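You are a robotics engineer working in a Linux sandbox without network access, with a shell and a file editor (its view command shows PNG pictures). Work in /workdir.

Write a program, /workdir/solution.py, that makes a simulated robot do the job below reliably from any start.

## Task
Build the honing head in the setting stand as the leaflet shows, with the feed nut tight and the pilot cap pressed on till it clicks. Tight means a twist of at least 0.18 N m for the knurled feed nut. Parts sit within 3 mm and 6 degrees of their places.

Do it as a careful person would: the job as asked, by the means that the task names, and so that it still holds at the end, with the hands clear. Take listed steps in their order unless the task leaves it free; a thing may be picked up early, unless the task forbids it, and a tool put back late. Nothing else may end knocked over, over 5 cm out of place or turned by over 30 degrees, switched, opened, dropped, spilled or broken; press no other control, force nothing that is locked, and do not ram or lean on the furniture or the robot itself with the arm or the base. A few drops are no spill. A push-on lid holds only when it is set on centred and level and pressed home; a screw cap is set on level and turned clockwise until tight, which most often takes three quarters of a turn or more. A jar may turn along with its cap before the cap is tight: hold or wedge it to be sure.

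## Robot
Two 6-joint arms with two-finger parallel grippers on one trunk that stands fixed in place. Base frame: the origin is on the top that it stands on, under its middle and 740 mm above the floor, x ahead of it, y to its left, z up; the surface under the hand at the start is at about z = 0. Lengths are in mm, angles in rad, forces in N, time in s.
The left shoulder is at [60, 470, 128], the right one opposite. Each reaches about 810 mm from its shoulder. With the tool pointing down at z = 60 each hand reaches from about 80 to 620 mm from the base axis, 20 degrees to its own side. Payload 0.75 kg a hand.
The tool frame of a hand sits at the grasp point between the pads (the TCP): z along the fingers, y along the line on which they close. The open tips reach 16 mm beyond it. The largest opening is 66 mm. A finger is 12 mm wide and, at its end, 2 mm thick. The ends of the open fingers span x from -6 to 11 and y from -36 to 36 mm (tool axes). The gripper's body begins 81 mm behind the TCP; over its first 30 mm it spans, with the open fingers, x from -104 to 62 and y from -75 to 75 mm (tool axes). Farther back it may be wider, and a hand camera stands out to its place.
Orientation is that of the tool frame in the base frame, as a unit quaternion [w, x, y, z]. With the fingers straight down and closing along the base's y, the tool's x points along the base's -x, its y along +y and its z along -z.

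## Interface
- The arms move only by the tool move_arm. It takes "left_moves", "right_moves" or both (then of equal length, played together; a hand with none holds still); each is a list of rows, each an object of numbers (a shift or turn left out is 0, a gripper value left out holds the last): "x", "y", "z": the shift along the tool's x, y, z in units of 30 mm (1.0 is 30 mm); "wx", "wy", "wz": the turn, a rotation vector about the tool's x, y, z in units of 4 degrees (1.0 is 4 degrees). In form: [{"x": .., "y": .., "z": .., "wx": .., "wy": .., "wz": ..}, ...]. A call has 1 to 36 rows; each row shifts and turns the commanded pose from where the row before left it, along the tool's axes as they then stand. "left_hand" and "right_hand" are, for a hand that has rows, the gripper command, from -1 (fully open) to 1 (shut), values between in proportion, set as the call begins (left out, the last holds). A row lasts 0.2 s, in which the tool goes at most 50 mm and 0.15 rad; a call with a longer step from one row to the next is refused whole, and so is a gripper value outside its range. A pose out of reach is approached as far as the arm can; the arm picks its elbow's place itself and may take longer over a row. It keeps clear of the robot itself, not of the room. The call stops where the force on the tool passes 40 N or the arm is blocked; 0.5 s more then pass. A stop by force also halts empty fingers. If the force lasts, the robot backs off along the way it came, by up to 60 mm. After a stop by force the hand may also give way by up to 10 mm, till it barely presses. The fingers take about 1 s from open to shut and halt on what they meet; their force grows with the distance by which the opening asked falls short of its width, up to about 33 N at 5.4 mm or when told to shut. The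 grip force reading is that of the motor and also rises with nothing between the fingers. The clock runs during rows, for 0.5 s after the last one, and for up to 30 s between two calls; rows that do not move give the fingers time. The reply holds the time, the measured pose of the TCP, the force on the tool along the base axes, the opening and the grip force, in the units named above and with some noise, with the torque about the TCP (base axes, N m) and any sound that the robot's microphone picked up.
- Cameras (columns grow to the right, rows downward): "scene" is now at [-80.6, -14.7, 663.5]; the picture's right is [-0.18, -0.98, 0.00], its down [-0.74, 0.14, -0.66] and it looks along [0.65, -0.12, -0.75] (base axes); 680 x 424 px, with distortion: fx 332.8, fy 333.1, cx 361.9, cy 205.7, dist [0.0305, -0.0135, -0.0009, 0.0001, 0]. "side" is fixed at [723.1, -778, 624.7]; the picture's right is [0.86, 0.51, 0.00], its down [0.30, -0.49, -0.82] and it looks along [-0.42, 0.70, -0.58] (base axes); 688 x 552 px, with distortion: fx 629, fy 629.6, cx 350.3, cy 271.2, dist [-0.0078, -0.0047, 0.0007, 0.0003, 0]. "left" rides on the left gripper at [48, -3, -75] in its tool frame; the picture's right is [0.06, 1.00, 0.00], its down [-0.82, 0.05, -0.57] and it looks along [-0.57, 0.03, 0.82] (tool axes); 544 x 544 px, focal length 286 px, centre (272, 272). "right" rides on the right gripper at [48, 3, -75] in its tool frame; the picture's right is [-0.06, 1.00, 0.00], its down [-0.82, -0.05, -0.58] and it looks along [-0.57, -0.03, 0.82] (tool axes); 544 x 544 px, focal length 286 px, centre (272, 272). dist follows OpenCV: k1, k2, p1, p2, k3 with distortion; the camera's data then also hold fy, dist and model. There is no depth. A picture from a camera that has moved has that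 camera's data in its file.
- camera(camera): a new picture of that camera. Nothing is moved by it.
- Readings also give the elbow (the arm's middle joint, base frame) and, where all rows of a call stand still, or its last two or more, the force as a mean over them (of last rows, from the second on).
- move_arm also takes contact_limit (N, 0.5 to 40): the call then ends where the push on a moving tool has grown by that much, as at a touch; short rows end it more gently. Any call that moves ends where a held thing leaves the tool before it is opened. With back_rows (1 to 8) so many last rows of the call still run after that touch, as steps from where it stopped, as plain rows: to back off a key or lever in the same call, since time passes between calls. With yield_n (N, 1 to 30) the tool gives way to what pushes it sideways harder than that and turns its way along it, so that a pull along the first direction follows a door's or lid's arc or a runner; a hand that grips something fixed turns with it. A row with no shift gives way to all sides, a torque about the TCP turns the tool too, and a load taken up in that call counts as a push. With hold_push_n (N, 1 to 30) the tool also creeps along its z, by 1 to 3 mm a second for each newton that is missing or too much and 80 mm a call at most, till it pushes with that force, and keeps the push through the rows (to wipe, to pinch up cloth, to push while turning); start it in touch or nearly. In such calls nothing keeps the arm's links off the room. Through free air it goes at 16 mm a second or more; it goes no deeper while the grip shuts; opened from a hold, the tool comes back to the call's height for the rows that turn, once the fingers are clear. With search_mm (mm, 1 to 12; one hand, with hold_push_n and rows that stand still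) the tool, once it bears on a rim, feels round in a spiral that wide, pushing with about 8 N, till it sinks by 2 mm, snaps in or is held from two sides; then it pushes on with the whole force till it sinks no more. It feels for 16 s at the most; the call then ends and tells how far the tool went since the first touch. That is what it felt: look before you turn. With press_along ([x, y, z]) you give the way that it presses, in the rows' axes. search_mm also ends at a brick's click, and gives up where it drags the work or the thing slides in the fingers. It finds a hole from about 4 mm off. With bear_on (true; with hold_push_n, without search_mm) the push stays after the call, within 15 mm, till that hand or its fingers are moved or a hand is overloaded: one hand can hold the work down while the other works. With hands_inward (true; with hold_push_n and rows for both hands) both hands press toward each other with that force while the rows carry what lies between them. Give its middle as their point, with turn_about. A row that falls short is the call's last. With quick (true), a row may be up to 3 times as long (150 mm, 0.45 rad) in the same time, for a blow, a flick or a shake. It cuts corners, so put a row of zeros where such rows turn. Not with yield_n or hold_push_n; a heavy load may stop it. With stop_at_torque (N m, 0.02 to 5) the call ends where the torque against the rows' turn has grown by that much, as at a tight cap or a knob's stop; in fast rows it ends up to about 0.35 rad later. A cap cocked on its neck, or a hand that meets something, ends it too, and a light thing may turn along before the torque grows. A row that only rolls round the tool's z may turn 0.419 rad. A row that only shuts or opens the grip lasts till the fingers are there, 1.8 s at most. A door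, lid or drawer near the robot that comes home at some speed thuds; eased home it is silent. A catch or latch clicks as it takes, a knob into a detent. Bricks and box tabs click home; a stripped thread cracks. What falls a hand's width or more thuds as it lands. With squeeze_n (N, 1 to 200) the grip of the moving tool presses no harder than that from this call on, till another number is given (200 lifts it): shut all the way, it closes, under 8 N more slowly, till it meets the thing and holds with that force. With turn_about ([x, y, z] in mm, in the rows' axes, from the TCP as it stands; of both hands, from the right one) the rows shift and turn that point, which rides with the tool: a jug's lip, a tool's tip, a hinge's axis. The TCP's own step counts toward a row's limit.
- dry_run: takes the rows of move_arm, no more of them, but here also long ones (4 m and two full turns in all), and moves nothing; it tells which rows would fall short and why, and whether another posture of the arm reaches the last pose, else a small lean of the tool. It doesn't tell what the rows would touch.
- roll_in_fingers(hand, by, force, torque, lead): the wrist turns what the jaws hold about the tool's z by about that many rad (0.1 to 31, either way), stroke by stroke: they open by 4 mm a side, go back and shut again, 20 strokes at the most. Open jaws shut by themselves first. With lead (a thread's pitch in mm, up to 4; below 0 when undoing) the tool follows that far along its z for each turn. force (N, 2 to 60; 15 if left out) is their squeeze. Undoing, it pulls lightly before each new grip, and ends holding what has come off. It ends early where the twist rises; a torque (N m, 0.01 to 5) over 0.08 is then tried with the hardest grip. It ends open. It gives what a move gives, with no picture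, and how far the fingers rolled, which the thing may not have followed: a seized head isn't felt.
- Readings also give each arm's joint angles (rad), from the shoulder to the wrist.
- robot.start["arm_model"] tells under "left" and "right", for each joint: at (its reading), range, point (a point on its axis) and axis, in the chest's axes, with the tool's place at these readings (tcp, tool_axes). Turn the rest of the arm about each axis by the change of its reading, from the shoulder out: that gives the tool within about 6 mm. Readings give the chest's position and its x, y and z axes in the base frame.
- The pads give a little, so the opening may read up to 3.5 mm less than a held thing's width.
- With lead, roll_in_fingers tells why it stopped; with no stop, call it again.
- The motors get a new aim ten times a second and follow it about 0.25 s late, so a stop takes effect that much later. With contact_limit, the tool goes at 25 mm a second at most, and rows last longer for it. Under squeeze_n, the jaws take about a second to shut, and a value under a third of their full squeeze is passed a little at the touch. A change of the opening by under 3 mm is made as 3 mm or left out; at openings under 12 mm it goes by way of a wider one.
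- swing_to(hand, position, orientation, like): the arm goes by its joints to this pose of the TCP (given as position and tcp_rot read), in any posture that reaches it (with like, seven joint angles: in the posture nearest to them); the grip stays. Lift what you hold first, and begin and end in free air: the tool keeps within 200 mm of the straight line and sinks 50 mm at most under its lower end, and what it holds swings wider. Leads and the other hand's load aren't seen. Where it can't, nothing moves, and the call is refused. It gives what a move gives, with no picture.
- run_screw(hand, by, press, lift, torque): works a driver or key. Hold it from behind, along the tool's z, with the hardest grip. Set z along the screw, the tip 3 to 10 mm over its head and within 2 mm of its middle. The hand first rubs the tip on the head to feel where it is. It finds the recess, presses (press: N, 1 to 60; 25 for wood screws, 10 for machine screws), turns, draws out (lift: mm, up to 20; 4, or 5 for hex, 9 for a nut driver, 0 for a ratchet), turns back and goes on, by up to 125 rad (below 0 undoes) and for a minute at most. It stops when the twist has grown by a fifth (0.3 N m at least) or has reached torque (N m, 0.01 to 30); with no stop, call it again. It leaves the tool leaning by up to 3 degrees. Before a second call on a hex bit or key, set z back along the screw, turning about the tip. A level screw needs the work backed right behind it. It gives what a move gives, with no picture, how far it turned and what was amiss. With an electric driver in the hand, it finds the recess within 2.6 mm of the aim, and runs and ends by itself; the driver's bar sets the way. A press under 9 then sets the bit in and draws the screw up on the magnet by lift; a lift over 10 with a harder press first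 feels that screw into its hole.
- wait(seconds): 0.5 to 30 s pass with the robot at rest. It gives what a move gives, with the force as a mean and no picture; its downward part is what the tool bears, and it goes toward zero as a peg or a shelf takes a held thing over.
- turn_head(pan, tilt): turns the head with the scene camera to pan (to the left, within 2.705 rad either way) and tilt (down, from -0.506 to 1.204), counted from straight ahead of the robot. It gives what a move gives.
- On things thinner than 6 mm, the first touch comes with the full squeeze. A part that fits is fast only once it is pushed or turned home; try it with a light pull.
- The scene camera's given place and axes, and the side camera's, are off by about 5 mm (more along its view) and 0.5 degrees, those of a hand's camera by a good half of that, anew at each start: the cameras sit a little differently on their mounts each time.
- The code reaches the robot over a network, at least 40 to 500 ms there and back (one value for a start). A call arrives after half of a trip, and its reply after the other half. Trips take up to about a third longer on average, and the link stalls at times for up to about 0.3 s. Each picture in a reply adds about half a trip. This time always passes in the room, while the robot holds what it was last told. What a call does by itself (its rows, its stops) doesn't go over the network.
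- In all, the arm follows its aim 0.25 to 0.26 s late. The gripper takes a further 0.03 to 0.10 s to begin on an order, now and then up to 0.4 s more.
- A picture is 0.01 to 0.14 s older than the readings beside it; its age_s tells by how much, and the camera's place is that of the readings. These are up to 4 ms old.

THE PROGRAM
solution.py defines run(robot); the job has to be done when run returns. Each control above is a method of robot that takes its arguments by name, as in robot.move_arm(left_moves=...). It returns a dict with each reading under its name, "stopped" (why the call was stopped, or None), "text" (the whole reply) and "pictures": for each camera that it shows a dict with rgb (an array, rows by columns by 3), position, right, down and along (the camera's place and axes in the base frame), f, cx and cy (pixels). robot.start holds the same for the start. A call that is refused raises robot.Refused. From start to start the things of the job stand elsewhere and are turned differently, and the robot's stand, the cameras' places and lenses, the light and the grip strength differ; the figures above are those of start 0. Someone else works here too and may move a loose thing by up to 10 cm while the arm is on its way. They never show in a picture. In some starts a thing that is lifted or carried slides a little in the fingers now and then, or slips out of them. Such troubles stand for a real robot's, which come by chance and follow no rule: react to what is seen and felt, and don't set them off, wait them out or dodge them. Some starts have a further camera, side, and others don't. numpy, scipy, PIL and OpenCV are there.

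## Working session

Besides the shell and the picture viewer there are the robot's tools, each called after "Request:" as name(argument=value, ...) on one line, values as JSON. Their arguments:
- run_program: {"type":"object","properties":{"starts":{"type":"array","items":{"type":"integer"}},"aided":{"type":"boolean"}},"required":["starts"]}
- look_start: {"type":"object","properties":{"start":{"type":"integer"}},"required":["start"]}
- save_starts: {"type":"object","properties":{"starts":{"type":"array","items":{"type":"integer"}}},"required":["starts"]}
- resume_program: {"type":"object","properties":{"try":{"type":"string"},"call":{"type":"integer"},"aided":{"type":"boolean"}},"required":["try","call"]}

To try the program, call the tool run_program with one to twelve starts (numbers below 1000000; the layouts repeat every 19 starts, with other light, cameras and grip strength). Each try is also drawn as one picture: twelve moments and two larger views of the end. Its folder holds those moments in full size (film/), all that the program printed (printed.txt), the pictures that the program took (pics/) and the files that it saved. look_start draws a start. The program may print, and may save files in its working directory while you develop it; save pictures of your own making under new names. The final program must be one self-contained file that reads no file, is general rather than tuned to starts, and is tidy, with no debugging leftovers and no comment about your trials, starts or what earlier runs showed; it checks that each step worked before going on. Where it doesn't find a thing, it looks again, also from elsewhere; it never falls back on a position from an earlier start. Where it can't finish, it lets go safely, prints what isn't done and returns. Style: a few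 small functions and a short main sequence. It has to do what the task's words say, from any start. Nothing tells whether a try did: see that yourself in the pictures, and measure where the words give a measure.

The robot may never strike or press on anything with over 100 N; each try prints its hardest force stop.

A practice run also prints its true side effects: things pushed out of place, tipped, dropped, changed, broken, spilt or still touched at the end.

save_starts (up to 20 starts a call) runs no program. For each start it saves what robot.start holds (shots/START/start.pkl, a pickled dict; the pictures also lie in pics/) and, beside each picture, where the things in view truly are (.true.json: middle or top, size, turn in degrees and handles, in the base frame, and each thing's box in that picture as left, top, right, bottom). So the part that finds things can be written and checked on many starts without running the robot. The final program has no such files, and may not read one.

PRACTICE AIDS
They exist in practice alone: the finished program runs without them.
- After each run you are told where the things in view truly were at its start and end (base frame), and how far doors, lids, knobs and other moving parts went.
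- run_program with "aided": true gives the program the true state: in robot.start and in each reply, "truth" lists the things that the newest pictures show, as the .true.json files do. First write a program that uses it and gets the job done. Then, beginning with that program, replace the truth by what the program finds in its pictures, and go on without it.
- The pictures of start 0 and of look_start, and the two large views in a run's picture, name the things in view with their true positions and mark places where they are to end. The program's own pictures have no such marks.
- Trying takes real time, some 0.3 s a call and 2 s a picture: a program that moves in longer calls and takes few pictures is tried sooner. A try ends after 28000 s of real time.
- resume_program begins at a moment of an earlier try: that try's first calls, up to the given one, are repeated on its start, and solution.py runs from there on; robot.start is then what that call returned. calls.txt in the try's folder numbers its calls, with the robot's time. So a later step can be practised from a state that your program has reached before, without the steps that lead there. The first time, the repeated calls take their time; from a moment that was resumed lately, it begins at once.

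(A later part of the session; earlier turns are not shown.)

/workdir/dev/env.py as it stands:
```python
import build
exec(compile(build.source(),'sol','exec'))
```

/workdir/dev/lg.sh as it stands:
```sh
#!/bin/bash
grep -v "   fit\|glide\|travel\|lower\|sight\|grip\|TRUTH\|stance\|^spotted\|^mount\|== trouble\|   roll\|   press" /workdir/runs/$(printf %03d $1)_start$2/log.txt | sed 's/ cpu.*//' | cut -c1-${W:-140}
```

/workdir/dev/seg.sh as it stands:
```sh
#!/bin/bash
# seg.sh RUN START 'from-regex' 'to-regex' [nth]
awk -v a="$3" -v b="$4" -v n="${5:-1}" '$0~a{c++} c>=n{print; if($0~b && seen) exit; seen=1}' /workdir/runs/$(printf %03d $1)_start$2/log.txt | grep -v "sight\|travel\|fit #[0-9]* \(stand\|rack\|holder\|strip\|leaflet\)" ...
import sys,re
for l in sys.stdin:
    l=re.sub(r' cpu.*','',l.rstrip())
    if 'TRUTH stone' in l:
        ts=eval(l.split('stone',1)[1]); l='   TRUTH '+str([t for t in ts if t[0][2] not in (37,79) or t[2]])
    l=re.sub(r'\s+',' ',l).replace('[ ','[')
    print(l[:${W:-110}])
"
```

Request:
run_program(starts=[115,116,117,118,120,121,123,125,127,130,132,133], aided=true)

```text
start 115: the program ran to its end; ended at 845 s after 568 calls; force stops 0; side effects: none; picture: runs/027_start115/film.png
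truly, at the start (base frame, mm): head body middle [193.0, 107.0, 78.0], turned 30.0 degrees; honing stone middle [240.0, 215.0, 37.0], turned 180.0 degrees; honing stone middle [240.0, 165.0, 37.0], turned 180.0 degrees; honing stone middle [240.0, 115.0, 37.0], turned 180.0 degrees; honing stone middle [240.0, 65.0, 37.0], turned 180.0 degrees; expander cone middle [235.0, -248.0, 25.0], turned 168.0 degrees; retaining cup middle [203.0, -517.0, 8.0], turned -85.0 degrees; feed spring middle [443.0, -166.0, 9.0], turned -167.0 degrees; thrust washer middle [350.0, -400.0, 21.0], turned -90.0 degrees; knurled feed nut middle [380.0, -31.0, 7.0], turned 164.0 degrees; pilot cap middle [308.0, -214.0, 9.0], turned -18.0 degrees; leaflet middle [584.0, -62.0, 133.0], turned -88.0 degrees
truly, at the end (base frame, mm): head body middle [270.0, -100.0, 94.0], turned -3.0 degrees; honing stone middle [269.0, -118.0, 79.0], turned -93.0 degrees; honing stone middle [271.0, -82.0, 79.0], turned 87.0 degrees; honing stone middle [253.0, -99.0, 79.0], turned 177.0 degrees; honing stone middle [288.0, -101.0, 79.0], turned -3.0 degrees; expander cone middle [270.0, -100.0, 95.0], turned 165.0 degrees; retaining cup middle [270.0, -101.0, 108.0], turned -40.0 degrees; feed spring middle [270.0, -100.0, 129.0], turned -153.0 degrees; thrust washer middle [270.0, -100.0, 141.0], turned 27.0 degrees; knurled feed nut middle [270.0, -100.0, 151.0], turned 140.0 degrees; pilot cap middle [270.0, -100.0, 172.0], turned -3.0 degrees
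setting in the washer: stopped in row 13 (right hand): the held thing left the tool; the commanded pose is now the measured one
setting in the washer: stopped in row 15 (right hand): the held thing left the tool; the commanded pose is now the measured one
done

start 116: the program ran to its end; ended at 732 s after 504 calls; force stops 0; side effects: none; picture: runs/027_start116/film.png
truly, at the start (base frame, mm): head body middle [126.0, 300.0, 78.0], turned -11.0 degrees; honing stone middle [190.0, 265.0, 37.0], turned -180.0 degrees; honing stone middle [190.0, 215.0, 37.0], turned -180.0 degrees; honing stone middle [190.0, 165.0, 37.0], turned -180.0 degrees; honing stone middle [190.0, 115.0, 37.0], turned -180.0 degrees; expander cone middle [78.0, -70.0, 25.0], turned -31.0 degrees; retaining cup middle [188.0, -344.0, 8.0], turned -163.0 degrees; feed spring middle [225.0, -166.0, 9.0], turned 53.0 degrees; thrust washer middle [300.0, -350.0, 21.0], turned -90.0 degrees; knurled feed nut middle [357.0, -281.0, 7.0], turned -20.0 degrees; pilot cap middle [4.0, -237.0, 9.0], turned 8.0 degrees; leaflet middle [528.0, -55.0, 133.0], turned -85.0 degrees
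truly, at the end (base frame, mm): head body middle [220.0, -50.0, 94.0], turned -3.0 degrees; honing stone middle [219.0, -67.0, 79.0], turned -93.0 degrees; honing stone middle [237.0, -51.0, 79.0], turned -2.0 degrees; honing stone middle [221.0, -33.0, 79.0], turned 88.0 degrees; honing stone middle [203.0, -49.0, 79.0], turned 178.0 degrees; expander cone middle [220.0, -50.0, 95.0], turned 10.0 degrees; retaining cup middle [221.0, -50.0, 108.0], turned -165.0 degrees; feed spring middle [221.0, -49.0, 129.0], turned 63.0 degrees; thrust washer middle [220.0, -49.0, 141.0], turned -65.0 degrees; knurled feed nut middle [220.0, -50.0, 151.0], turned -10.0 degrees; pilot cap middle [220.0, -50.0, 172.0], turned -38.0 degrees
done

start 117: the program ran to its end; ended at 1376 s after 589 calls; force stops 0; side effects: none; picture: runs/027_start117/film.png
truly, at the start (base frame, mm): head body middle [315.0, 79.0, 78.0], turned -14.0 degrees; honing stone middle [240.0, 165.0, 37.0], turned 180.0 degrees; honing stone middle [240.0, 115.0, 37.0], turned 180.0 degrees; honing stone middle [240.0, 65.0, 37.0], turned 180.0 degrees; honing stone middle [240.0, 15.0, 37.0], turned 180.0 degrees; expander cone middle [198.0, -90.0, 25.0], turned 9.0 degrees; retaining cup middle [309.0, -52.0, 8.0], turned 174.0 degrees; feed spring middle [185.0, -411.0, 9.0], turned 163.0 degrees; thrust washer middle [350.0, -450.0, 21.0], turned -90.0 degrees; knurled feed nut middle [192.0, -148.0, 7.0], turned 176.0 degrees; pilot cap middle [285.0, -461.0, 9.0], turned 17.0 degrees; leaflet middle [554.0, -249.0, 133.0], turned -91.0 degrees
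truly, at the end (base frame, mm): head body middle [270.0, -150.0, 94.0], turned 0.0 degrees; honing stone middle [271.0, -167.0, 79.0], turned -90.0 degrees; honing stone middle [270.0, -132.0, 79.0], turned 90.0 degrees; honing stone middle [240.0, 65.0, 37.0], turned 180.0 degrees; honing stone middle [240.0, 15.0, 37.0], turned 180.0 degrees; expander cone middle [198.0, -90.0, 25.0], turned 9.0 degrees; retaining cup middle [309.0, -52.0, 8.0], turned 174.0 degrees; feed spring middle [185.0, -411.0, 9.0], turned 163.0 degrees; thrust washer middle [350.0, -450.0, 21.0], turned -90.0 degrees; knurled feed nut middle [192.0, -148.0, 7.0], turned 176.0 degrees; pilot cap middle [285.0, -461.0, 9.0], turned 17.0 degrees; leaflet middle [554.0, -249.0, 133.0], turned -91.0 degrees
setting in the stone: it is not where it was seen
setting in the stone: no grasp fits it
setting in the stone: it is not where it was seen
setting in the stone: the fingers did not close on it
setting in the stone: it is not where it was seen
setting in the stone: it is nowhere to be seen
setting in the stone: the fingers did not close on it
setting in the stone: the fingers did not close on it
setting in the stone: it is nowhere to be seen
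not done: setting in the stone, setting in the stone, setting in the stone, setting in the cone, setting in the cup, setting in the spring, setting in the washer, setting in the nut, tightening the nut, setting in the cap, pressing the cap on

start 118: the program ran to its end; ended at 1003 s after 578 calls; force stops 0; side effects: none; picture: runs/027_start118/film.png
truly, at the start (base frame, mm): head body middle [96.0, -14.0, 78.0], turned -129.0 degrees; honing stone middle [190.0, 265.0, 37.0], turned 180.0 degrees; honing stone middle [190.0, 215.0, 37.0], turned 180.0 degrees; honing stone middle [190.0, 165.0, 37.0], turned 180.0 degrees; honing stone middle [190.0, 115.0, 37.0], turned 180.0 degrees; expander cone middle [49.0, -351.0, 25.0], turned -1.0 degrees; retaining cup middle [292.0, 27.0, 8.0], turned -114.0 degrees; feed spring middle [161.0, -79.0, 9.0], turned 65.0 degrees; thrust washer middle [300.0, -350.0, 21.0], turned -90.0 degrees; knurled feed nut middle [233.0, -373.0, 7.0], turned 135.0 degrees; pilot cap middle [154.0, -150.0, 9.0], turned 46.0 degrees; leaflet middle [483.0, -57.0, 133.0], turned -87.0 degrees
truly, at the end (base frame, mm): head body middle [220.0, -50.0, 94.0], turned 177.0 degrees; honing stone middle [238.0, -51.0, 79.0], turned -3.0 degrees; honing stone middle [219.0, -67.0, 79.0], turned -93.0 degrees; honing stone middle [220.0, -33.0, 79.0], turned 87.0 degrees; honing stone middle [203.0, -49.0, 79.0], turned 177.0 degrees; expander cone middle [220.0, -50.0, 95.0], turned 56.0 degrees; retaining cup middle [219.0, -51.0, 108.0], turned -176.0 degrees; feed spring middle [219.0, -51.0, 129.0], turned 18.0 degrees; thrust washer middle [220.0, -50.0, 141.0], turned -50.0 degrees; knurled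 feed nut middle [220.0, -50.0, 151.0], turned 159.0 degrees; pilot cap middle [220.0, -50.0, 172.0], turned 29.0 degrees
setting in the stone: stopped in row 5 (left hand): the held thing left the tool; the commanded pose is now the measured one
setting in the cone: the right arm did not get where it was sent
setting in the cone: the right arm did not get where it was sent
setting in the cup: it is not where it was seen
done

start 120: the program ran to its end; ended at 724 s after 511 calls; force stops 0; side effects: none; picture: runs/027_start120/film.png
truly, at the start (base frame, mm): head body middle [200.0, 167.0, 78.0], turned 166.0 degrees; honing stone middle [290.0, 215.0, 37.0], turned 180.0 degrees; honing stone middle [290.0, 165.0, 37.0], turned 180.0 degrees; honing stone middle [290.0, 115.0, 37.0], turned 180.0 degrees; honing stone middle [290.0, 65.0, 37.0], turned 180.0 degrees; expander cone middle [361.0, -22.0, 25.0], turned 8.0 degrees; retaining cup middle [325.0, -194.0, 8.0], turned 35.0 degrees; feed spring middle [469.0, -240.0, 9.0], turned -51.0 degrees; thrust washer middle [400.0, -400.0, 21.0], turned -90.0 degrees; knurled feed nut middle [256.0, -269.0, 7.0], turned -27.0 degrees; pilot cap middle [349.0, -487.0, 9.0], turned 98.0 degrees; leaflet middle [639.0, 19.0, 133.0], turned -96.0 degrees
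truly, at the end (base frame, mm): head body middle [320.0, -100.0, 94.0], turned 177.0 degrees; honing stone middle [319.0, -118.0, 79.0], turned -93.0 degrees; honing stone middle [321.0, -82.0, 79.0], turned 87.0 degrees; honing stone middle [303.0, -99.0, 79.0], turned 177.0 degrees; honing stone middle [337.0, -101.0, 79.0], turned -3.0 degrees; expander cone middle [320.0, -100.0, 95.0], turned 7.0 degrees; retaining cup middle [320.0, -100.0, 108.0], turned -43.0 degrees; feed spring middle [320.0, -100.0, 129.0], turned -39.0 degrees; thrust washer middle [321.0, -99.0, 141.0], turned -48.0 degrees; knurled feed nut middle [320.0, -100.0, 151.0], turned -35.0 degrees; pilot cap middle [320.0, -100.0, 172.0], turned 158.0 degrees
done

start 121: the program ran to its end; ended at 902 s after 559 calls; force stops 0; side effects: none; picture: runs/027_start121/film.png
truly, at the start (base frame, mm): head body middle [242.0, 136.0, 78.0], turned -26.0 degrees; honing stone middle [340.0, 215.0, 37.0], turned -180.0 degrees; honing stone middle [340.0, 165.0, 37.0], turned -180.0 degrees; honing stone middle [340.0, 115.0, 37.0], turned -180.0 degrees; honing stone middle [340.0, 65.0, 37.0], turned -180.0 degrees; expander cone middle [304.0, -224.0, 25.0], turned 0.0 degrees; retaining cup middle [168.0, -127.0, 8.0], turned 48.0 degrees; feed spring middle [383.0, -8.0, 9.0], turned -107.0 degrees; thrust washer middle [450.0, -400.0, 21.0], turned -90.0 degrees; knurled feed nut middle [165.0, -362.0, 7.0], turned 88.0 degrees; pilot cap middle [486.0, -132.0, 9.0], turned -171.0 degrees; leaflet middle [678.0, 21.0, 133.0], turned -92.0 degrees
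truly, at the end (base frame, mm): head body middle [370.0, -100.0, 94.0], turned -3.0 degrees; honing stone middle [387.0, -101.0, 79.0], turned -3.0 degrees; honing stone middle [369.0, -117.0, 79.0], turned -93.0 degrees; honing stone middle [371.0, -82.0, 79.0], turned 87.0 degrees; honing stone middle [353.0, -99.0, 79.0], turned 177.0 degrees; expander cone middle [370.0, -100.0, 95.0], turned -7.0 degrees; retaining cup middle [370.0, -100.0, 108.0], turned -12.0 degrees; feed spring middle [370.0, -100.0, 129.0], turned -143.0 degrees; thrust washer middle [370.0, -100.0, 141.0], turned -48.0 degrees; knurled feed nut middle [370.0, -100.0, 151.0], turned 142.0 degrees; pilot cap middle [370.0, -100.0, 172.0], turned -156.0 degrees
setting in the stone: it cannot be set in as it is held
setting in the cup: it is not where it was seen
done

start 123: the program ran to its end; ended at 897 s after 605 calls; force stops 0; side effects: none; picture: runs/027_start123/film.png
truly, at the start (base frame, mm): head body middle [278.0, -75.0, 78.0], turned -53.0 degrees; honing stone middle [340.0, 215.0, 37.0], turned -180.0 degrees; honing stone middle [340.0, 165.0, 37.0], turned -180.0 degrees; honing stone middle [340.0, 115.0, 37.0], turned -180.0 degrees; honing stone middle [340.0, 65.0, 37.0], turned -180.0 degrees; expander cone middle [336.0, -444.0, 25.0], turned 16.0 degrees; retaining cup middle [452.0, -70.0, 8.0], turned 14.0 degrees; feed spring middle [288.0, -148.0, 9.0], turned -79.0 degrees; thrust washer middle [450.0, -400.0, 21.0], turned -90.0 degrees; knurled feed nut middle [510.0, -255.0, 7.0], turned -22.0 degrees; pilot cap middle [280.0, -418.0, 9.0], turned 64.0 degrees; leaflet middle [666.0, -153.0, 133.0], turned -89.0 degrees
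truly, at the end (base frame, mm): head body middle [370.0, -100.0, 94.0], turned -3.0 degrees; honing stone middle [388.0, -101.0, 79.0], turned -3.0 degrees; honing stone middle [369.0, -117.0, 79.0], turned -93.0 degrees; honing stone middle [371.0, -82.0, 79.0], turned 88.0 degrees; honing stone middle [352.0, -99.0, 79.0], turned 177.0 degrees; expander cone middle [370.0, -100.0, 95.0], turned 57.0 degrees; retaining cup middle [369.0, -100.0, 108.0], turned 72.0 degrees; feed spring middle [370.0, -100.0, 129.0], turned -111.0 degrees; thrust washer middle [370.0, -100.0, 141.0], turned -63.0 degrees; knurled feed nut middle [370.0, -100.0, 151.0], turned -44.0 degrees; pilot cap middle [370.0, -100.0, 172.0], turned 97.0 degrees
setting in the stone: it cannot be set in as it is held
done

start 125: the program ran to its end; ended at 844 s after 499 calls; force stops 0; side effects: none; picture: runs/027_start125/film.png
truly, at the start (base frame, mm): head body middle [76.0, -140.0, 78.0], turned 53.0 degrees; honing stone middle [190.0, 215.0, 37.0], turned 180.0 degrees; honing stone middle [190.0, 165.0, 37.0], turned 180.0 degrees; honing stone middle [190.0, 115.0, 37.0], turned 180.0 degrees; honing stone middle [190.0, 65.0, 37.0], turned 180.0 degrees; expander cone middle [188.0, -328.0, 25.0], turned 113.0 degrees; retaining cup middle [339.0, -28.0, 8.0], turned 131.0 degrees; feed spring middle [196.0, -170.0, 9.0], turned 79.0 degrees; thrust washer middle [300.0, -400.0, 21.0], turned -90.0 degrees; knurled feed nut middle [212.0, -255.0, 7.0], turned -83.0 degrees; pilot cap middle [150.0, -152.0, 9.0], turned -171.0 degrees; leaflet middle [531.0, -213.0, 133.0], turned -88.0 degrees
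truly, at the end (base frame, mm): head body middle [220.0, -100.0, 94.0], turned 87.0 degrees; honing stone middle [219.0, -118.0, 79.0], turned -93.0 degrees; honing stone middle [221.0, -82.0, 79.0], turned 88.0 degrees; honing stone middle [203.0, -99.0, 79.0], turned 177.0 degrees; honing stone middle [237.0, -101.0, 79.0], turned -3.0 degrees; expander cone middle [220.0, -100.0, 95.0], turned 141.0 degrees; retaining cup middle [220.0, -101.0, 108.0], turned 113.0 degrees; feed spring middle [220.0, -100.0, 129.0], turned 61.0 degrees; thrust washer middle [220.0, -99.0, 141.0], turned -45.0 degrees; knurled feed nut middle [220.0, -100.0, 151.0], turned -92.0 degrees; pilot cap middle [220.0, -100.0, 172.0], turned 82.0 degrees; leaflet middle [531.0, -213.0, 133.0], turned -88.0 degrees
done

start 127: the program ran to its end; ended at 968 s after 545 calls; force stops 0; side effects: none; picture: runs/027_start127/film.png
truly, at the start (base frame, mm): head body middle [90.0, 32.0, 78.0], turned 50.0 degrees; honing stone middle [240.0, 215.0, 37.0], turned 180.0 degrees; honing stone middle [240.0, 165.0, 37.0], turned 180.0 degrees; honing stone middle [240.0, 115.0, 37.0], turned 180.0 degrees; honing stone middle [240.0, 65.0, 37.0], turned 180.0 degrees; expander cone middle [321.0, -28.0, 25.0], turned -20.0 degrees; retaining cup middle [389.0, -103.0, 8.0], turned 30.0 degrees; feed spring middle [201.0, -43.0, 9.0], turned -160.0 degrees; thrust washer middle [351.0, -352.0, 15.0], turned -97.0 degrees; knurled feed nut middle [365.0, -177.0, 7.0], turned -178.0 degrees; pilot cap middle [259.0, -183.0, 9.0], turned 85.0 degrees; leaflet middle [597.0, -127.0, 133.0], turned -85.0 degrees
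truly, at the end (base frame, mm): head body middle [270.0, -100.0, 94.0], turned 87.0 degrees; honing stone middle [269.0, -118.0, 79.0], turned -93.0 degrees; honing stone middle [271.0, -82.0, 79.0], turned 86.0 degrees; honing stone middle [253.0, -99.0, 79.0], turned 177.0 degrees; honing stone middle [287.0, -100.0, 79.0], turned -3.0 degrees; expander cone middle [270.0, -100.0, 95.0], turned -23.0 degrees; retaining cup middle [270.0, -101.0, 108.0], turned 42.0 degrees; thrust washer middle [270.0, -100.0, 141.0], turned 44.0 degrees; knurled feed nut middle [270.0, -100.0, 151.0], turned 160.0 degrees; pilot cap middle [270.0, -100.0, 172.0], turned -155.0 degrees
done

start 130: the program ran to its end; ended at 819 s after 512 calls; force stops 0; side effects: none; picture: runs/027_start130/film.png
truly, at the start (base frame, mm): head body middle [433.0, 20.0, 78.0], turned 67.0 degrees; honing stone middle [240.0, 265.0, 37.0], turned 180.0 degrees; honing stone middle [240.0, 215.0, 37.0], turned 180.0 degrees; honing stone middle [240.0, 165.0, 37.0], turned 180.0 degrees; honing stone middle [240.0, 115.0, 37.0], turned 180.0 degrees; expander cone middle [267.0, -346.0, 25.0], turned 142.0 degrees; retaining cup middle [243.0, -151.0, 8.0], turned 123.0 degrees; feed spring middle [178.0, -56.0, 9.0], turned 172.0 degrees; thrust washer middle [353.0, -334.0, 16.0], turned -94.0 degrees; knurled feed nut middle [207.0, -243.0, 7.0], turned 16.0 degrees; pilot cap middle [398.0, -227.0, 9.0], turned -76.0 degrees; leaflet middle [595.0, -31.0, 133.0], turned -93.0 degrees
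truly, at the end (base frame, mm): head body middle [270.0, -50.0, 94.0], turned -3.0 degrees; honing stone middle [288.0, -51.0, 79.0], turned -2.0 degrees; honing stone middle [269.0, -68.0, 79.0], turned -93.0 degrees; honing stone middle [252.0, -49.0, 79.0], turned 178.0 degrees; honing stone middle [271.0, -33.0, 79.0], turned 87.0 degrees; expander cone middle [270.0, -50.0, 95.0], turned 168.0 degrees; retaining cup middle [270.0, -50.0, 108.0], turned 138.0 degrees; feed spring middle [270.0, -50.0, 129.0], turned -118.0 degrees; thrust washer middle [270.0, -50.0, 141.0], turned -117.0 degrees; knurled feed nut middle [270.0, -50.0, 151.0], turned 9.0 degrees; pilot cap middle [270.0, -50.0, 172.0], turned -45.0 degrees
setting in the spring: it is not where it was seen
done

start 132: the program ran to its end; ended at 886 s after 527 calls; force stops 0; side effects: none; picture: runs/027_start132/film.png
truly, at the start (base frame, mm): head body middle [285.0, -12.0, 78.0], turned -89.0 degrees; honing stone middle [190.0, 265.0, 37.0], turned 180.0 degrees; honing stone middle [190.0, 215.0, 37.0], turned 180.0 degrees; honing stone middle [190.0, 165.0, 37.0], turned 180.0 degrees; honing stone middle [190.0, 115.0, 37.0], turned 180.0 degrees; expander cone middle [260.0, 46.0, 25.0], turned -66.0 degrees; retaining cup middle [66.0, -165.0, 8.0], turned -43.0 degrees; feed spring middle [325.0, -137.0, 9.0], turned 24.0 degrees; thrust washer middle [300.0, -350.0, 21.0], turned -90.0 degrees; knurled feed nut middle [348.0, -52.0, 7.0], turned 9.0 degrees; pilot cap middle [220.0, -285.0, 9.0], turned -96.0 degrees; leaflet middle [540.0, -47.0, 133.0], turned -92.0 degrees
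truly, at the end (base frame, mm): head body middle [220.0, -50.0, 94.0], turned -93.0 degrees; honing stone middle [219.0, -68.0, 79.0], turned -93.0 degrees; honing stone middle [238.0, -51.0, 79.0], turned -3.0 degrees; honing stone middle [221.0, -32.0, 79.0], turned 87.0 degrees; honing stone middle [203.0, -49.0, 79.0], turned 177.0 degrees; expander cone middle [220.0, -50.0, 95.0], turned -97.0 degrees; retaining cup middle [219.0, -50.0, 108.0], turned -89.0 degrees; feed spring middle [220.0, -50.0, 129.0], turned 38.0 degrees; thrust washer middle [220.0, -50.0, 141.0], turned -49.0 degrees; knurled feed nut middle [220.0, -50.0, 151.0], turned -14.0 degrees; pilot cap middle [220.0, -50.0, 172.0], turned -65.0 degrees
done

start 133: the program ran to its end; ended at 782 s after 528 calls; force stops 0; side effects: none; picture: runs/027_start133/film.png
truly, at the start (base frame, mm): head body middle [505.0, 241.0, 78.0], turned 127.0 degrees; honing stone middle [340.0, 215.0, 37.0], turned 180.0 degrees; honing stone middle [340.0, 165.0, 37.0], turned 180.0 degrees; honing stone middle [340.0, 115.0, 37.0], turned 180.0 degrees; honing stone middle [340.0, 65.0, 37.0], turned 180.0 degrees; expander cone middle [523.0, -49.0, 25.0], turned -18.0 degrees; retaining cup middle [201.0, -192.0, 8.0], turned 164.0 degrees; feed spring middle [207.0, -298.0, 9.0], turned 45.0 degrees; thrust washer middle [450.0, -400.0, 21.0], turned -90.0 degrees; knurled feed nut middle [275.0, -502.0, 7.0], turned 81.0 degrees; pilot cap middle [533.0, -90.0, 9.0], turned 147.0 degrees; leaflet middle [688.0, -166.0, 133.0], turned -96.0 degrees
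truly, at the end (base frame, mm): head body middle [370.0, -100.0, 94.0], turned 87.0 degrees; honing stone middle [369.0, -117.0, 79.0], turned -94.0 degrees; honing stone middle [388.0, -101.0, 79.0], turned -3.0 degrees; honing stone middle [371.0, -82.0, 79.0], turned 87.0 degrees; honing stone middle [352.0, -99.0, 79.0], turned 177.0 degrees; expander cone middle [370.0, -100.0, 95.0], turned -18.0 degrees; retaining cup middle [370.0, -101.0, 108.0], turned 147.0 degrees; feed spring middle [370.0, -99.0, 129.0], turned 58.0 degrees; thrust washer middle [370.0, -99.0, 141.0], turned -63.0 degrees; knurled feed nut middle [370.0, -100.0, 151.0], turned 119.0 degrees; pilot cap middle [370.0, -100.0, 173.0], turned 162.0 degrees
done
```

```bash
cd /workdir/dev; ./lg.sh 27 117 | sed -n '8,60p'
```

```text
measured stone 0.79 [243.23 109.52  36.94] [-0.01  0.01  1.  ] rack
grasp stone left 1.49 [ 0.71 -0.02 -0.7 ] 11.80 to body
   confirm 0.79 0.68
== stone picked | call 78 t 140.10
measured stone 0.76 [ 270.25 -138.64   79.66] [-0.   -0.01  1.  ] stand
== setting in the stone | call 99 t 167.70
measured stone 0.82 [244.41 159.79  36.73] [-0.01 -0.    1.  ] rack
grasp stone left 1.80 [-0.7   0.01 -0.71] 11.80 to body
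   confirm 0.77 0.40
== stone picked | call 113 t 196.30
   SLIPPED [-1.85 -0.22 -0.61 -0.14  2.24 -0.07] 0.83 0.89
measured stone 0.58 [ 269.75 -173.44  110.81] [-0. -0.  1.] None
== again | call 135 t 227.60
measured cone 0.83 [198.42 -94.44  25.01] [-0.  0.  1.] None
measured cup 0.83 [310.81 -57.86   8.01] [-0. -0.  1.] None
measured nut 0.76 [ 192.59 -153.2     6.93] [0. 0. 1.] None
measured cap 0.86 [ 279.91 -467.89    9.  ] [ 0. -0.  1.] None
measured spring 0.90 [ 179.49 -415.38    9.  ] [ 0. -0.  1.] None
measured washer 0.91 [ 345.03 -457.7    21.  ] [-0.  0.  1.] None
measured stone 0.66 [ 309.57 -182.03   21.65] [ 0.01  1.   -0.  ] None
grasp stone right 4.83 [ 0.    0.71 -0.71] 11.80 to body
   confirm 0.32 0.40
== TROUBLE it is not where it was seen | call 161 t 299.50
measured stone 0.53 [ 302.72 -148.93   23.6 ] [-0.55 -0.43  0.72] None
== TROUBLE no grasp fits it | call 170 t 315.60
measured stone 0.63 [256.31  57.27  56.97] [0. 0. 1.] None
grasp stone right 2.30 [ 0.01  0.62 -0.79] 11.80 to body
   confirm 0.28 0.01
== TROUBLE it is not where it was seen | call 227 t 475.30
measured stone 0.62 [ 310.14 -131.74   21.65] [ 0.01  1.   -0.  ] None
grasp stone left 4.52 [-0.02 -0.47 -0.88] 11.80 to body
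   confirm 0.51 0.40
== TROUBLE the fingers did not close on it | call 261 t 554.80
measured stone 0.64 [ 309.48 -131.86   21.64] [-0.01 -1.   -0.  ] None
grasp stone left 5.27 [-0.01 -0.47 -0.88] 11.80 to body
   confirm 0.29 0.40
== TROUBLE it is not where it was seen | call 301 t 664.60
== TROUBLE it is nowhere to be seen | call 405 t 932.40
measured stone 0.56 [ 311.3  -181.05   21.69] [-0.01 -1.   -0.  ] None
grasp stone right 5.31 [-0.02  0.71 -0.71] 11.80 to body
   confirm 0.36 0.40
== TROUBLE the fingers did not close on it | call 437 t 1004.50
measured stone 0.69 [226.21  18.73  31.64] [-0.01 -1.   -0.  ] None
grasp stone left 8.77 [ 0.01  0.28 -0.96] 11.80 to body
   confirm 0.67 0.40
== TROUBLE the fingers did not close on it | call 492 t 1141.50
== TROUBLE it is nowhere to be seen | call 586 t 1371.60
== letting go | call 588 t 1374.20
== withdrawing | call 589 t 1376.20
```

View /workdir/runs/027_start127/film.png

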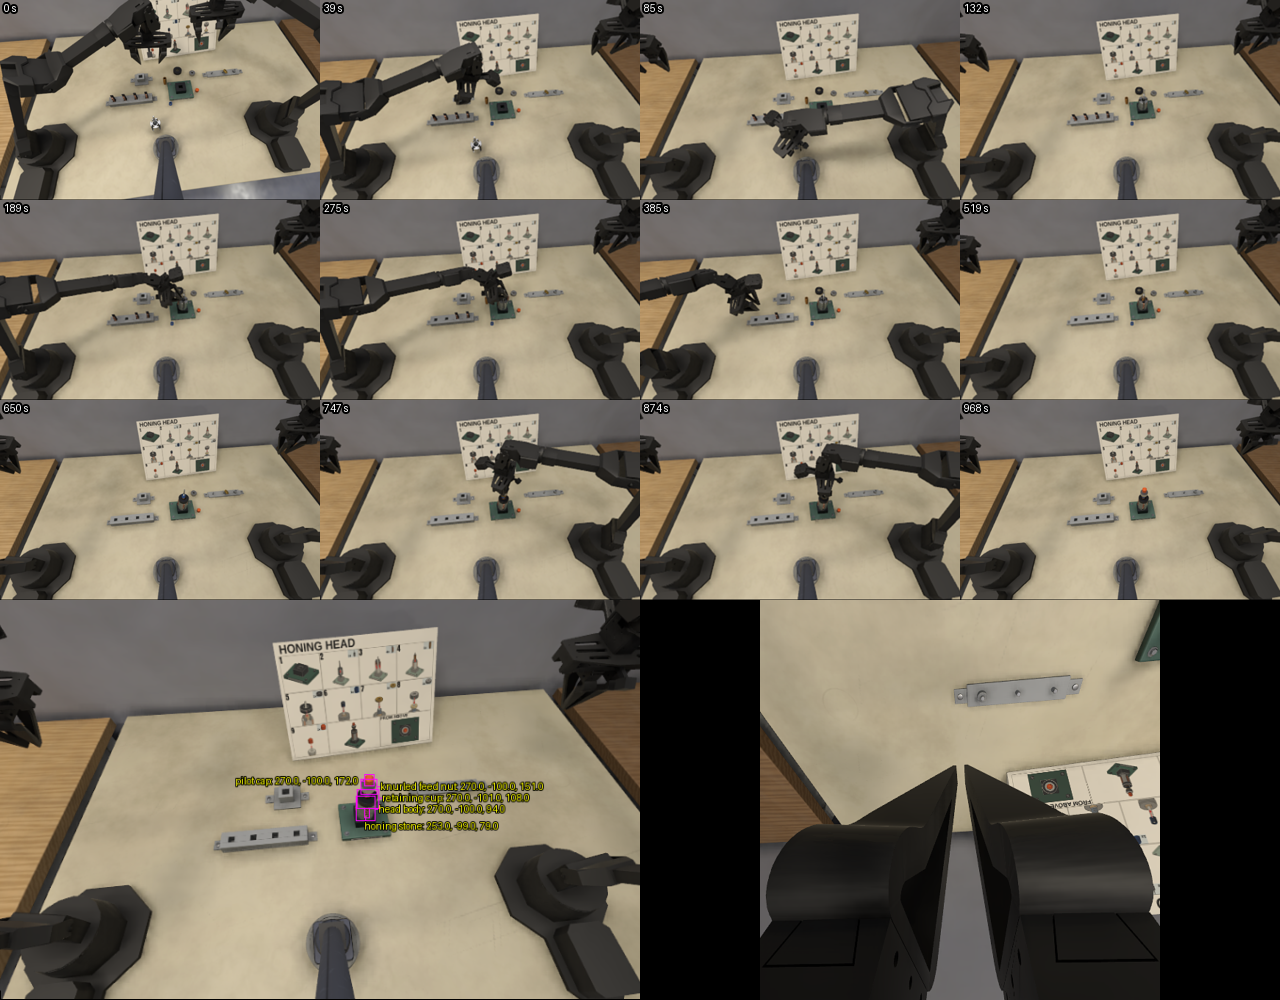

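```bash
cd /workdir/dev; W=150 ./seg.sh 27 117 'stone picked' 'grasp stone' 2 | grep -v "glide\|lower" | awk '!/fit #/ || NR<0' | head -60; grep -n "fit #" ../runs/027_start117/log.txt | awk '{print $3}' | uniq | tr '\n' ' ' | cut -c1-300
```

```text
== stone picked | call 113 t 196.30
 TRUTH [([238.0, 165.0, 88.0], 180.0, 0)]
 SLIPPED [-1.85 -0.22 -0.61 -0.14 2.24 -0.07] 0.83 0.89
 TRUTH [([270.0, -165.0, 139.0], -90.0, 0)]
 grip 16.80 16.80 0.10
 stance stone seat 0.07 0.58 [0.57 0.53 0.4 ] [269.75 -173.44 110.81] [-0. -0. 1.] -91
 stance stone seat 0.07 0.56 [0.57 0.51 0.4 ] [269.77 -173.59 100.82] [-0. -0.01 1. ] -90
 stance stone seat 0.00 0.55 [0.63 0.44 0.38] [269.65 -173.36 79.52] [-0.01 -0. 1. ] -90
measured stone 0.58 [269.75 -173.44 110.81] [-0. -0. 1.] None
 TRUTH []
== again | call 135 t 227.60
spotted stone 1.05 [198.71 -96.8 31. ]
 TRUTH []
 stance cone free 0.00 0.83 [0.74 0.82 0.74 0.32] [198.42 -94.44 25.01] [-0. 0. 1.] 0
 stance cone free 0.00 0.16 [0.37 0.39 0.37 0.09] [195.53 -99.29 40.93] [0. -0. 1.] 0
measured cone 0.83 [198.42 -94.44 25.01] [-0. 0. 1.] None
 TRUTH cone [([198.0, -90.0, 25.0], 9.0, 0)]
 stance cup free 0.00 0.83 [0.75 0.75 0.72 0.38] [310.81 -57.86 8.01] [-0. -0. 1.] 0
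measured cup 0.83 [310.81 -57.86 8.01] [-0. -0. 1.] None
 TRUTH cup [([309.0, -52.0, 8.0], 174.0, 0)]
 stance nut free 0.00 0.76 [0.72 0.54 0.59 0.56] [192.59 -153.2 6.93] [0. 0. 1.] -0
 stance nut free 0.00 0.21 [0.42 0.22 0.28 0.57] [188.85 -153.97 22.95] [0. -0. 1.] 0
measured nut 0.76 [192.59 -153.2 6.93] [0. 0. 1.] None
 TRUTH nut [([192.0, -148.0, 7.0], 176.0, 0)]
 stance stone free 0.00 0.31 [0.52 0.33 0.41 0.27] [197.68 -92.64 31. ] [-0. 0. 1.] 73
 stance stone free 0.00 0.26 [0.51 0.46 0.46 0.1 ] [196.53 -98.39 46.99] [0. -0. 1.] 73
 stance stone free 0.00 0.21 [0.41 0.33 0.35 0.16] [194.06 -101.62 47. ] [-0. 0. 1.] 59
 stance stone free 0.04 0.20 [0.43 0.36 0.38 0.32] [225.01 -114.24 4.9 ] [0.01 1. 0. ] -1
 stance stone free 0.04 0.10 [0.39 0.41 0.38 0.01] [222.99 -124.56 4.87] [-0.02 -1. 0. ] 179
 stance stone free 0.04 0.10 [0.4 0.4 0.38 0.01] [222.98 -124.5 4.85] [0.02 1. -0. ] 179
 stance stone free 0.08 0.14 [0.57 0.25 0.32 0.03] [209.07 -130.27 37.59] [-0.15 0.75 0.65] 110
 stance stone free 0.08 0.10 [0.56 0.25 0.32 0.03] [212.83 -127.19 25.68] [-0.15 0.72 0.67] 110
 stance stone free 0.08 0.07 [0.35 0.28 0.31 0.01] [216.83 -125.95 10.73] [0.1 0.96 -0.27] 173
 stance cap free 0.00 0.86 [0.83 0.75 0.75 0.36] [279.91 -467.89 9. ] [0. -0. 1.] -0
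measured cap 0.86 [279.91 -467.89 9. ] [0. -0. 1.] None
 TRUTH cap [([285.0, -461.0, 9.0], 17.0, 0)]
 stance spring free 0.00 0.90 [0.69 0.72 0.67 0.75] [179.49 -415.38 9. ] [0. -0. 1.] -0
measured spring 0.90 [179.49 -415.38 9. ] [0. -0. 1.] None
 TRUTH spring [([185.0, -411.0, 9.0], 163.0, 0)]
 stance washer free 0.00 0.91 [0.73 0.7 0.67 0.79] [345.03 -457.7 21. ] [-0. 0. 1.] -0
 stance washer free 0.00 0.50 [0.51 0.24 0.39 0.7 ] [350.7 -457.25 6.51] [-0. -0. 1.] -0
 stance washer free 0.00 0.34 [0.48 0.21 0.35 0.59] [349.36 -457.28 9. ] [-0. -0. 1.] -0
measured washer 0.91 [345.03 -457.7 21. ] [-0. 0. 1.] None
 TRUTH washer [([350.0, -450.0, 21.0], -90.0, 0)]
 stance stone free 0.00 0.10 [0.28 0.15 0.16 0.03] [280.4 -466.85 31. ] [0. -0. 1.] -164
 stance stone free 0.00 0.08 [0.31 0.2 0.22 -0.02] [282.28 -468.62 31. ] [0. -0. 1.] 76
 stance stone free 0.00 0.03 [0.23 0.11 0.13 0.02] [280. -466.28 31.01] [0. -0. 1.] 59
 stance stone free 0.04 0.03 [0.11 0.17 0.12 0.4 ] [285.49 -449.57 5.65] [0.32 0.95 0. ] -18
 stance stone free 0.04 0.02 [0.1 0.15 0.11 0.4 ] [284.66 -450.65 5.65] [-0.31 -0.95 0. ] -18
 stance stone free 0.04 -0.00 [0.08 0.1 0.08 0.4 ] [264.95 -484.23 5.64] [0.88 0.48 -0. ] 119
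 stance stone free 0.00 0.29 [0. 0.3 0.28 0.02] [300.25 -138.61 47.02] [-0. 0. 1.] 11
 stance stone free 0.00 0.17 [0.27 0.44 0.29 0.4 ] [286.12 -155.9 73. ] [-0. -0. 1.] 74
 stance stone free 0.00 0.15 [0.23 0.51 0.27 0.4 ] [287.12 -155.02 72.99] [-0. -0. 1.] 60
 stance stone free 0.04 0.66 [0.71 0.63 0.63 0.4 ] [309.57 -182.03 21.65] [0.01 1. -0. ] -180
 stance stone free 0.04 0.66 [0.71 0.62 0.63 0.4 ] [309.57 -182. 21.65] [-0.01 -1. 0. ] -179
 stance stone free 0.04 0.12 [0. 0.4 0.26 0.4 ] [313.06 -186.84 5.65] [-0. 1. 0.] 1
 stance stone free 0.08 0.55 [0.7 0.59 0.61 0.09] [308.38 -180.77 24.78] [0.07 0.97 -0.21] -119
 stance stone free 0.08 0.40 [0.6 0.7 0.6 0.4] [312.12 -138.52 13.03] [-0.06 0.95 0.29] 108
 stance stone free 0.08 0.40 [0.67 0.6 0.6 0.4 ] [312.43 -130.37 13.11] [0.05 -0.97 -0.25] 99
measured stone 0.66 [309.57 -182.03 21.65] [0.01 1. -0. ] None
#1 #2 #3 #4 #5 #6 #7 #8 #9 #10 #11 #12 #13 #14 #13 #14 #13 #14 #13 #14 #13 #14 #15 #16 #17 #18 #19 #20 #21 #20 #21 #20 #21 #20 #21 #20 #21 #20 #21 #20 #21 #20 #21 #20 #21 #20 #21 #20 #21 #20 #21 #20 #21 #22 #23 #24 #25 #26 #27 #28 #27 #28 #27 #28 #27 #28 #27 #28 #27 #28 #27 #28 #27 #28 #27 #28 #27 #
```

```bash
cd /workdir/dev; cat logs.py; grep -n "measured stone 0.58" -B12 ../runs/027_start117/log.txt | cut -c1-150
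```

```text
from env import *
import glob,sys
def folder(run):
    a,b=run.split('_'); return f'/workdir/runs/{int(a):03d}_start{b}'
def load(run):
    out=[]
    with open(folder(run)+'/fits.pkl','rb') as f:
        while True:
            try: out.append(pickle.load(f))
            except EOFError: return out
def view_of(L,i):
    e=[x for x in L if x[0]=='pic' and x[1]==i][0]; pic=dict(e[3]); pic['rgb']=cv2.imdecode(e[4],1); v=View(pic); v.pose=e[5]; v.id=i; v.joints=e[6]; v.tool=e[7]; v.opening=e[8]; v.cam=e[2]; v.pic=pic
    return v
def sheet(ims,cols=None,out='/workdir/pics/m1.png'):
    H=max(i.shape[0] for i in ims);W=max(i.shape[1] for i in ims); cols=cols or min(len(ims),max(1,1700//W))
    ims=[cv2.copyMakeBorder(i,0,H-i.shape[0],0,W-i.shape[1],0) for i in ims]
    while len(ims)%cols: ims.append(ims[0]*0)
    cv2.imwrite(out,np.vstack([np.hstack(ims[i:i+cols]) for i in range(0,len(ims),cols)]))
def overlay(v,things,others=(),size=420,box=None,gamma=0.7,label='',dots=True):
    us=[v.project(v.visible(t,[o for o in list(things)+list(others) if o is not t])[0],t.pose) for t in things]
    if box is None:
        u=np.vstack([v.project(t.shape.corners,t.pose) for t in things]) if things else np.array([[0,0],v.size])
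        lo=np.clip(u.min(0)-12,0,v.size-20).astype(int); hi=np.clip(u.max(0)+12,lo+20,v.size).astype(int)
    else: lo,hi=np.array(box[:2]),np.array(box[2:])
    sc=size/(hi-lo).max()
    im=(255*(np.clip(v.image[lo[1]:hi[1],lo[0]:hi[0],::-1],0,255)/255)**gamma).astype(np.uint8)
    im=cv2.resize(im,None,fx=sc,fy=sc,interpolation=cv2.INTER_CUBIC if sc>1 else cv2.INTER_AREA)
    for uu,col in zip(us*dots,[(0,255,0),(0,0,255),(255,0,255),(255,255,0)]*9):
        for p in (uu-lo+0.5)*sc-0.5: cv2.circle(im,(int(p[0]*16),int(p[1]*16)),10,col,-1,cv2.LINE_AA,4)
    cv2.putText(im,label,(3,14),0,0.5,(0,255,255),1,cv2.LINE_AA); return im
def thing_of(p,v): return Thing(p[0],p[1],fingers_shape(round(v.opening,1)) if p[0]=='fingers' else None)
if __name__=='__main__':
    # logs.py RUN size item... ; item = 12 (whole picture), 12:stone (fit crop), 12:stone- (no dots), 12@x0,y0,x1,y1
    L=load(sys.argv[1]); size=int(sys.argv[2]); ims=[]
    for a in sys.argv[3:]:
        box=None
        if '@' in a: a,box=a.split('@'); box=list(map(int,box.split(',')))
        dots=not a.endswith('-'); a=a.rstrip('-'); i,_,kind=a.partition(':'); v=view_of(L,int(i))
        F=[x for x in L if x[0]=='fit' and x[1]==int(i) and x[2][0]==kind]
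        if F:
            f=F[-1]; v.pose=f[10]
            if v.tool is not None and kind!='fingers': v.blockers=[Thing('fingers',v.tool,fingers_shape(round(v.opening,1)))]
            ims.append(overlay(v,[thing_of((kind,f[6]),v)],[thing_of(o,v) for o in f[4]],size,box,label='%s %.2f'%(a,f[8]),dots=dots))
        else: ims.append(overlay(v,[],size=size,box=box,label=a,gamma=0.8))
    sheet(ims)
359-   lower 25.50 23.39 [ 0.39 -0.78] [0.5, -2.6, 2.6]
360-   lower 16.50 14.16 [ 0.41 -1.01] [0.7, -2.1, 2.2]
361-   lower 13.50 11.91 [ 0.45 -0.75] [-0.1, -0.9, 3.3]
362-   grip 16.80 16.80 0.10
363-   fit #33 stone 0.63 23 [ 0.26 -1.3   0.12] [0.44 0.13 0.03]
364-   fit #33 stone 0.57 30 [-0.22 -1.23 -3.63] [ 0.54 -0.41 -0.16]
365-   fit #33 stone 0.57 91 [ 0.29 -0.24  2.5 ] [ 0.08  0.24 -0.04]
366-   fit #33 stone 0.57 121 [ 0.16 -0.23  0.32] [ 0.12  0.06 -0.11]
367-   fit #33 stone 0.44 160 [ 0.11 -0.38 -0.59] [-0.21  0.05 -0.07]
368-   stance stone seat 0.07 0.58 [0.57 0.53 0.4 ] [ 269.75 -173.44  110.81] [-0. -0.  1.] -91
369-   stance stone seat 0.07 0.56 [0.57 0.51 0.4 ] [ 269.77 -173.59  100.82] [-0.   -0.01  1.  ] -90
370-   stance stone seat 0.00 0.55 [0.63 0.44 0.38] [ 269.65 -173.36   79.52] [-0.01 -0.    1.  ] -90
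371:measured stone 0.58 [ 269.75 -173.44  110.81] [-0. -0.  1.] None
```

```bash
cd /workdir/dev; OMP_NUM_THREADS=1 python3 logs.py 27_117 540 33 33@180,170,380,370 32:stone
```

```text
(no output)
```

View /workdir/pics/m1.png

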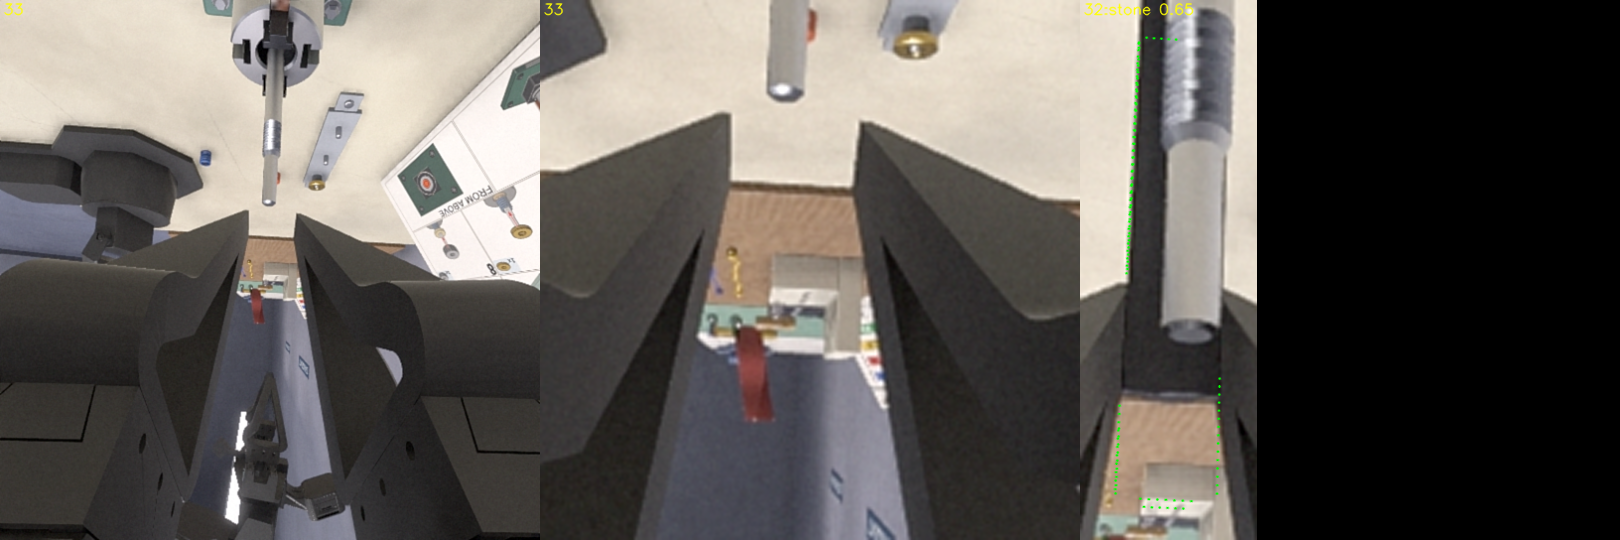

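```bash
cd /workdir/dev; ./lg.sh 27 115 | sed -n '/setting in the spring/,/setting in the washer/p' | cut -c1-150; echo; grep -n "TRUTH washer" ../runs/027_start115/log.txt | cut -c1-100
```

```text
== setting in the spring | call 309 t 478.60
measured washer 0.82 [ 343.18 -397.05   21.01] [-0.  0.  1.] None
grasp washer right 0.69 [ 0. -0. -1.] 26 to body
   confirm 0.57 0.82
== washer picked | call 326 t 501.70
   >> 327 move_arm heard: thud, thud | stopped in row 13 (right hand): the held thing left the tool; the commanded pose is now the measured 
== TROUBLE stopped in row 13 (right hand): the held thing left the tool; the commanded pose is now the measured one | call 327 t 506.00
measured cap 0.79 [ 302.56 -210.96    8.99] [-0. -0.  1.] None
measured washer 0.82 [-95.27 -97.21   3.05] [-0.  0.  1.] None
grasp washer right 2.97 [ 0. -0. -1.] 26 to body
   confirm 0.51 0.92
== washer picked | call 362 t 563.30
   >> 363 move_arm heard: thud | stopped in row 15 (right hand): the held thing left the tool; the commanded pose is now the measured one
== TROUBLE stopped in row 15 (right hand): the held thing left the tool; the commanded pose is now the measured one | call 363 t 567.70
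measured washer 0.77 [  76.36 -137.95    3.04] [0. 0. 1.] None
grasp washer right 3.13 [-0. -0. -1.] 26 to body
   confirm 0.52 0.85
== washer picked | call 384 t 597.00
measured washer 0.81 [263.81 -96.97 140.61] [ 0. -0.  1.] stand
== setting in the washer | call 401 t 615.30

20:   TRUTH washer [([350.0, -400.0, 21.0], -90.0, 0)]
855:   TRUTH washer [([350.0, -400.0, 21.0], -90.0, 0)]
863:   TRUTH washer [([350.0, -400.0, 21.0], -90.0, 0)]
871:   TRUTH washer [([347.0, -400.0, 73.0], -90.0, 1)]
938:   TRUTH washer [([-86.0, -105.0, 3.0], 31.0, 0)]
944:   TRUTH washer [([-86.0, -105.0, 3.0], 31.0, 0)]
957:   TRUTH washer [([-91.0, -105.0, 175.0], 29.0, 1)]
969:   TRUTH washer [([83.0, -143.0, 3.0], -16.0, 0)]
978:   TRUTH washer [([83.0, -143.0, 3.0], -16.0, 0)]
986:   TRUTH washer [([83.0, -143.0, 3.0], -16.0, 0)]
994:   TRUTH washer [([82.0, -143.0, 56.0], -16.0, 1)]
1006:   TRUTH washer [([269.0, -100.0, 181.0], 29.0, 1)]
1028:   TRUTH washer [([270.0, -101.0, 141.0], 28.0, 0)]
```

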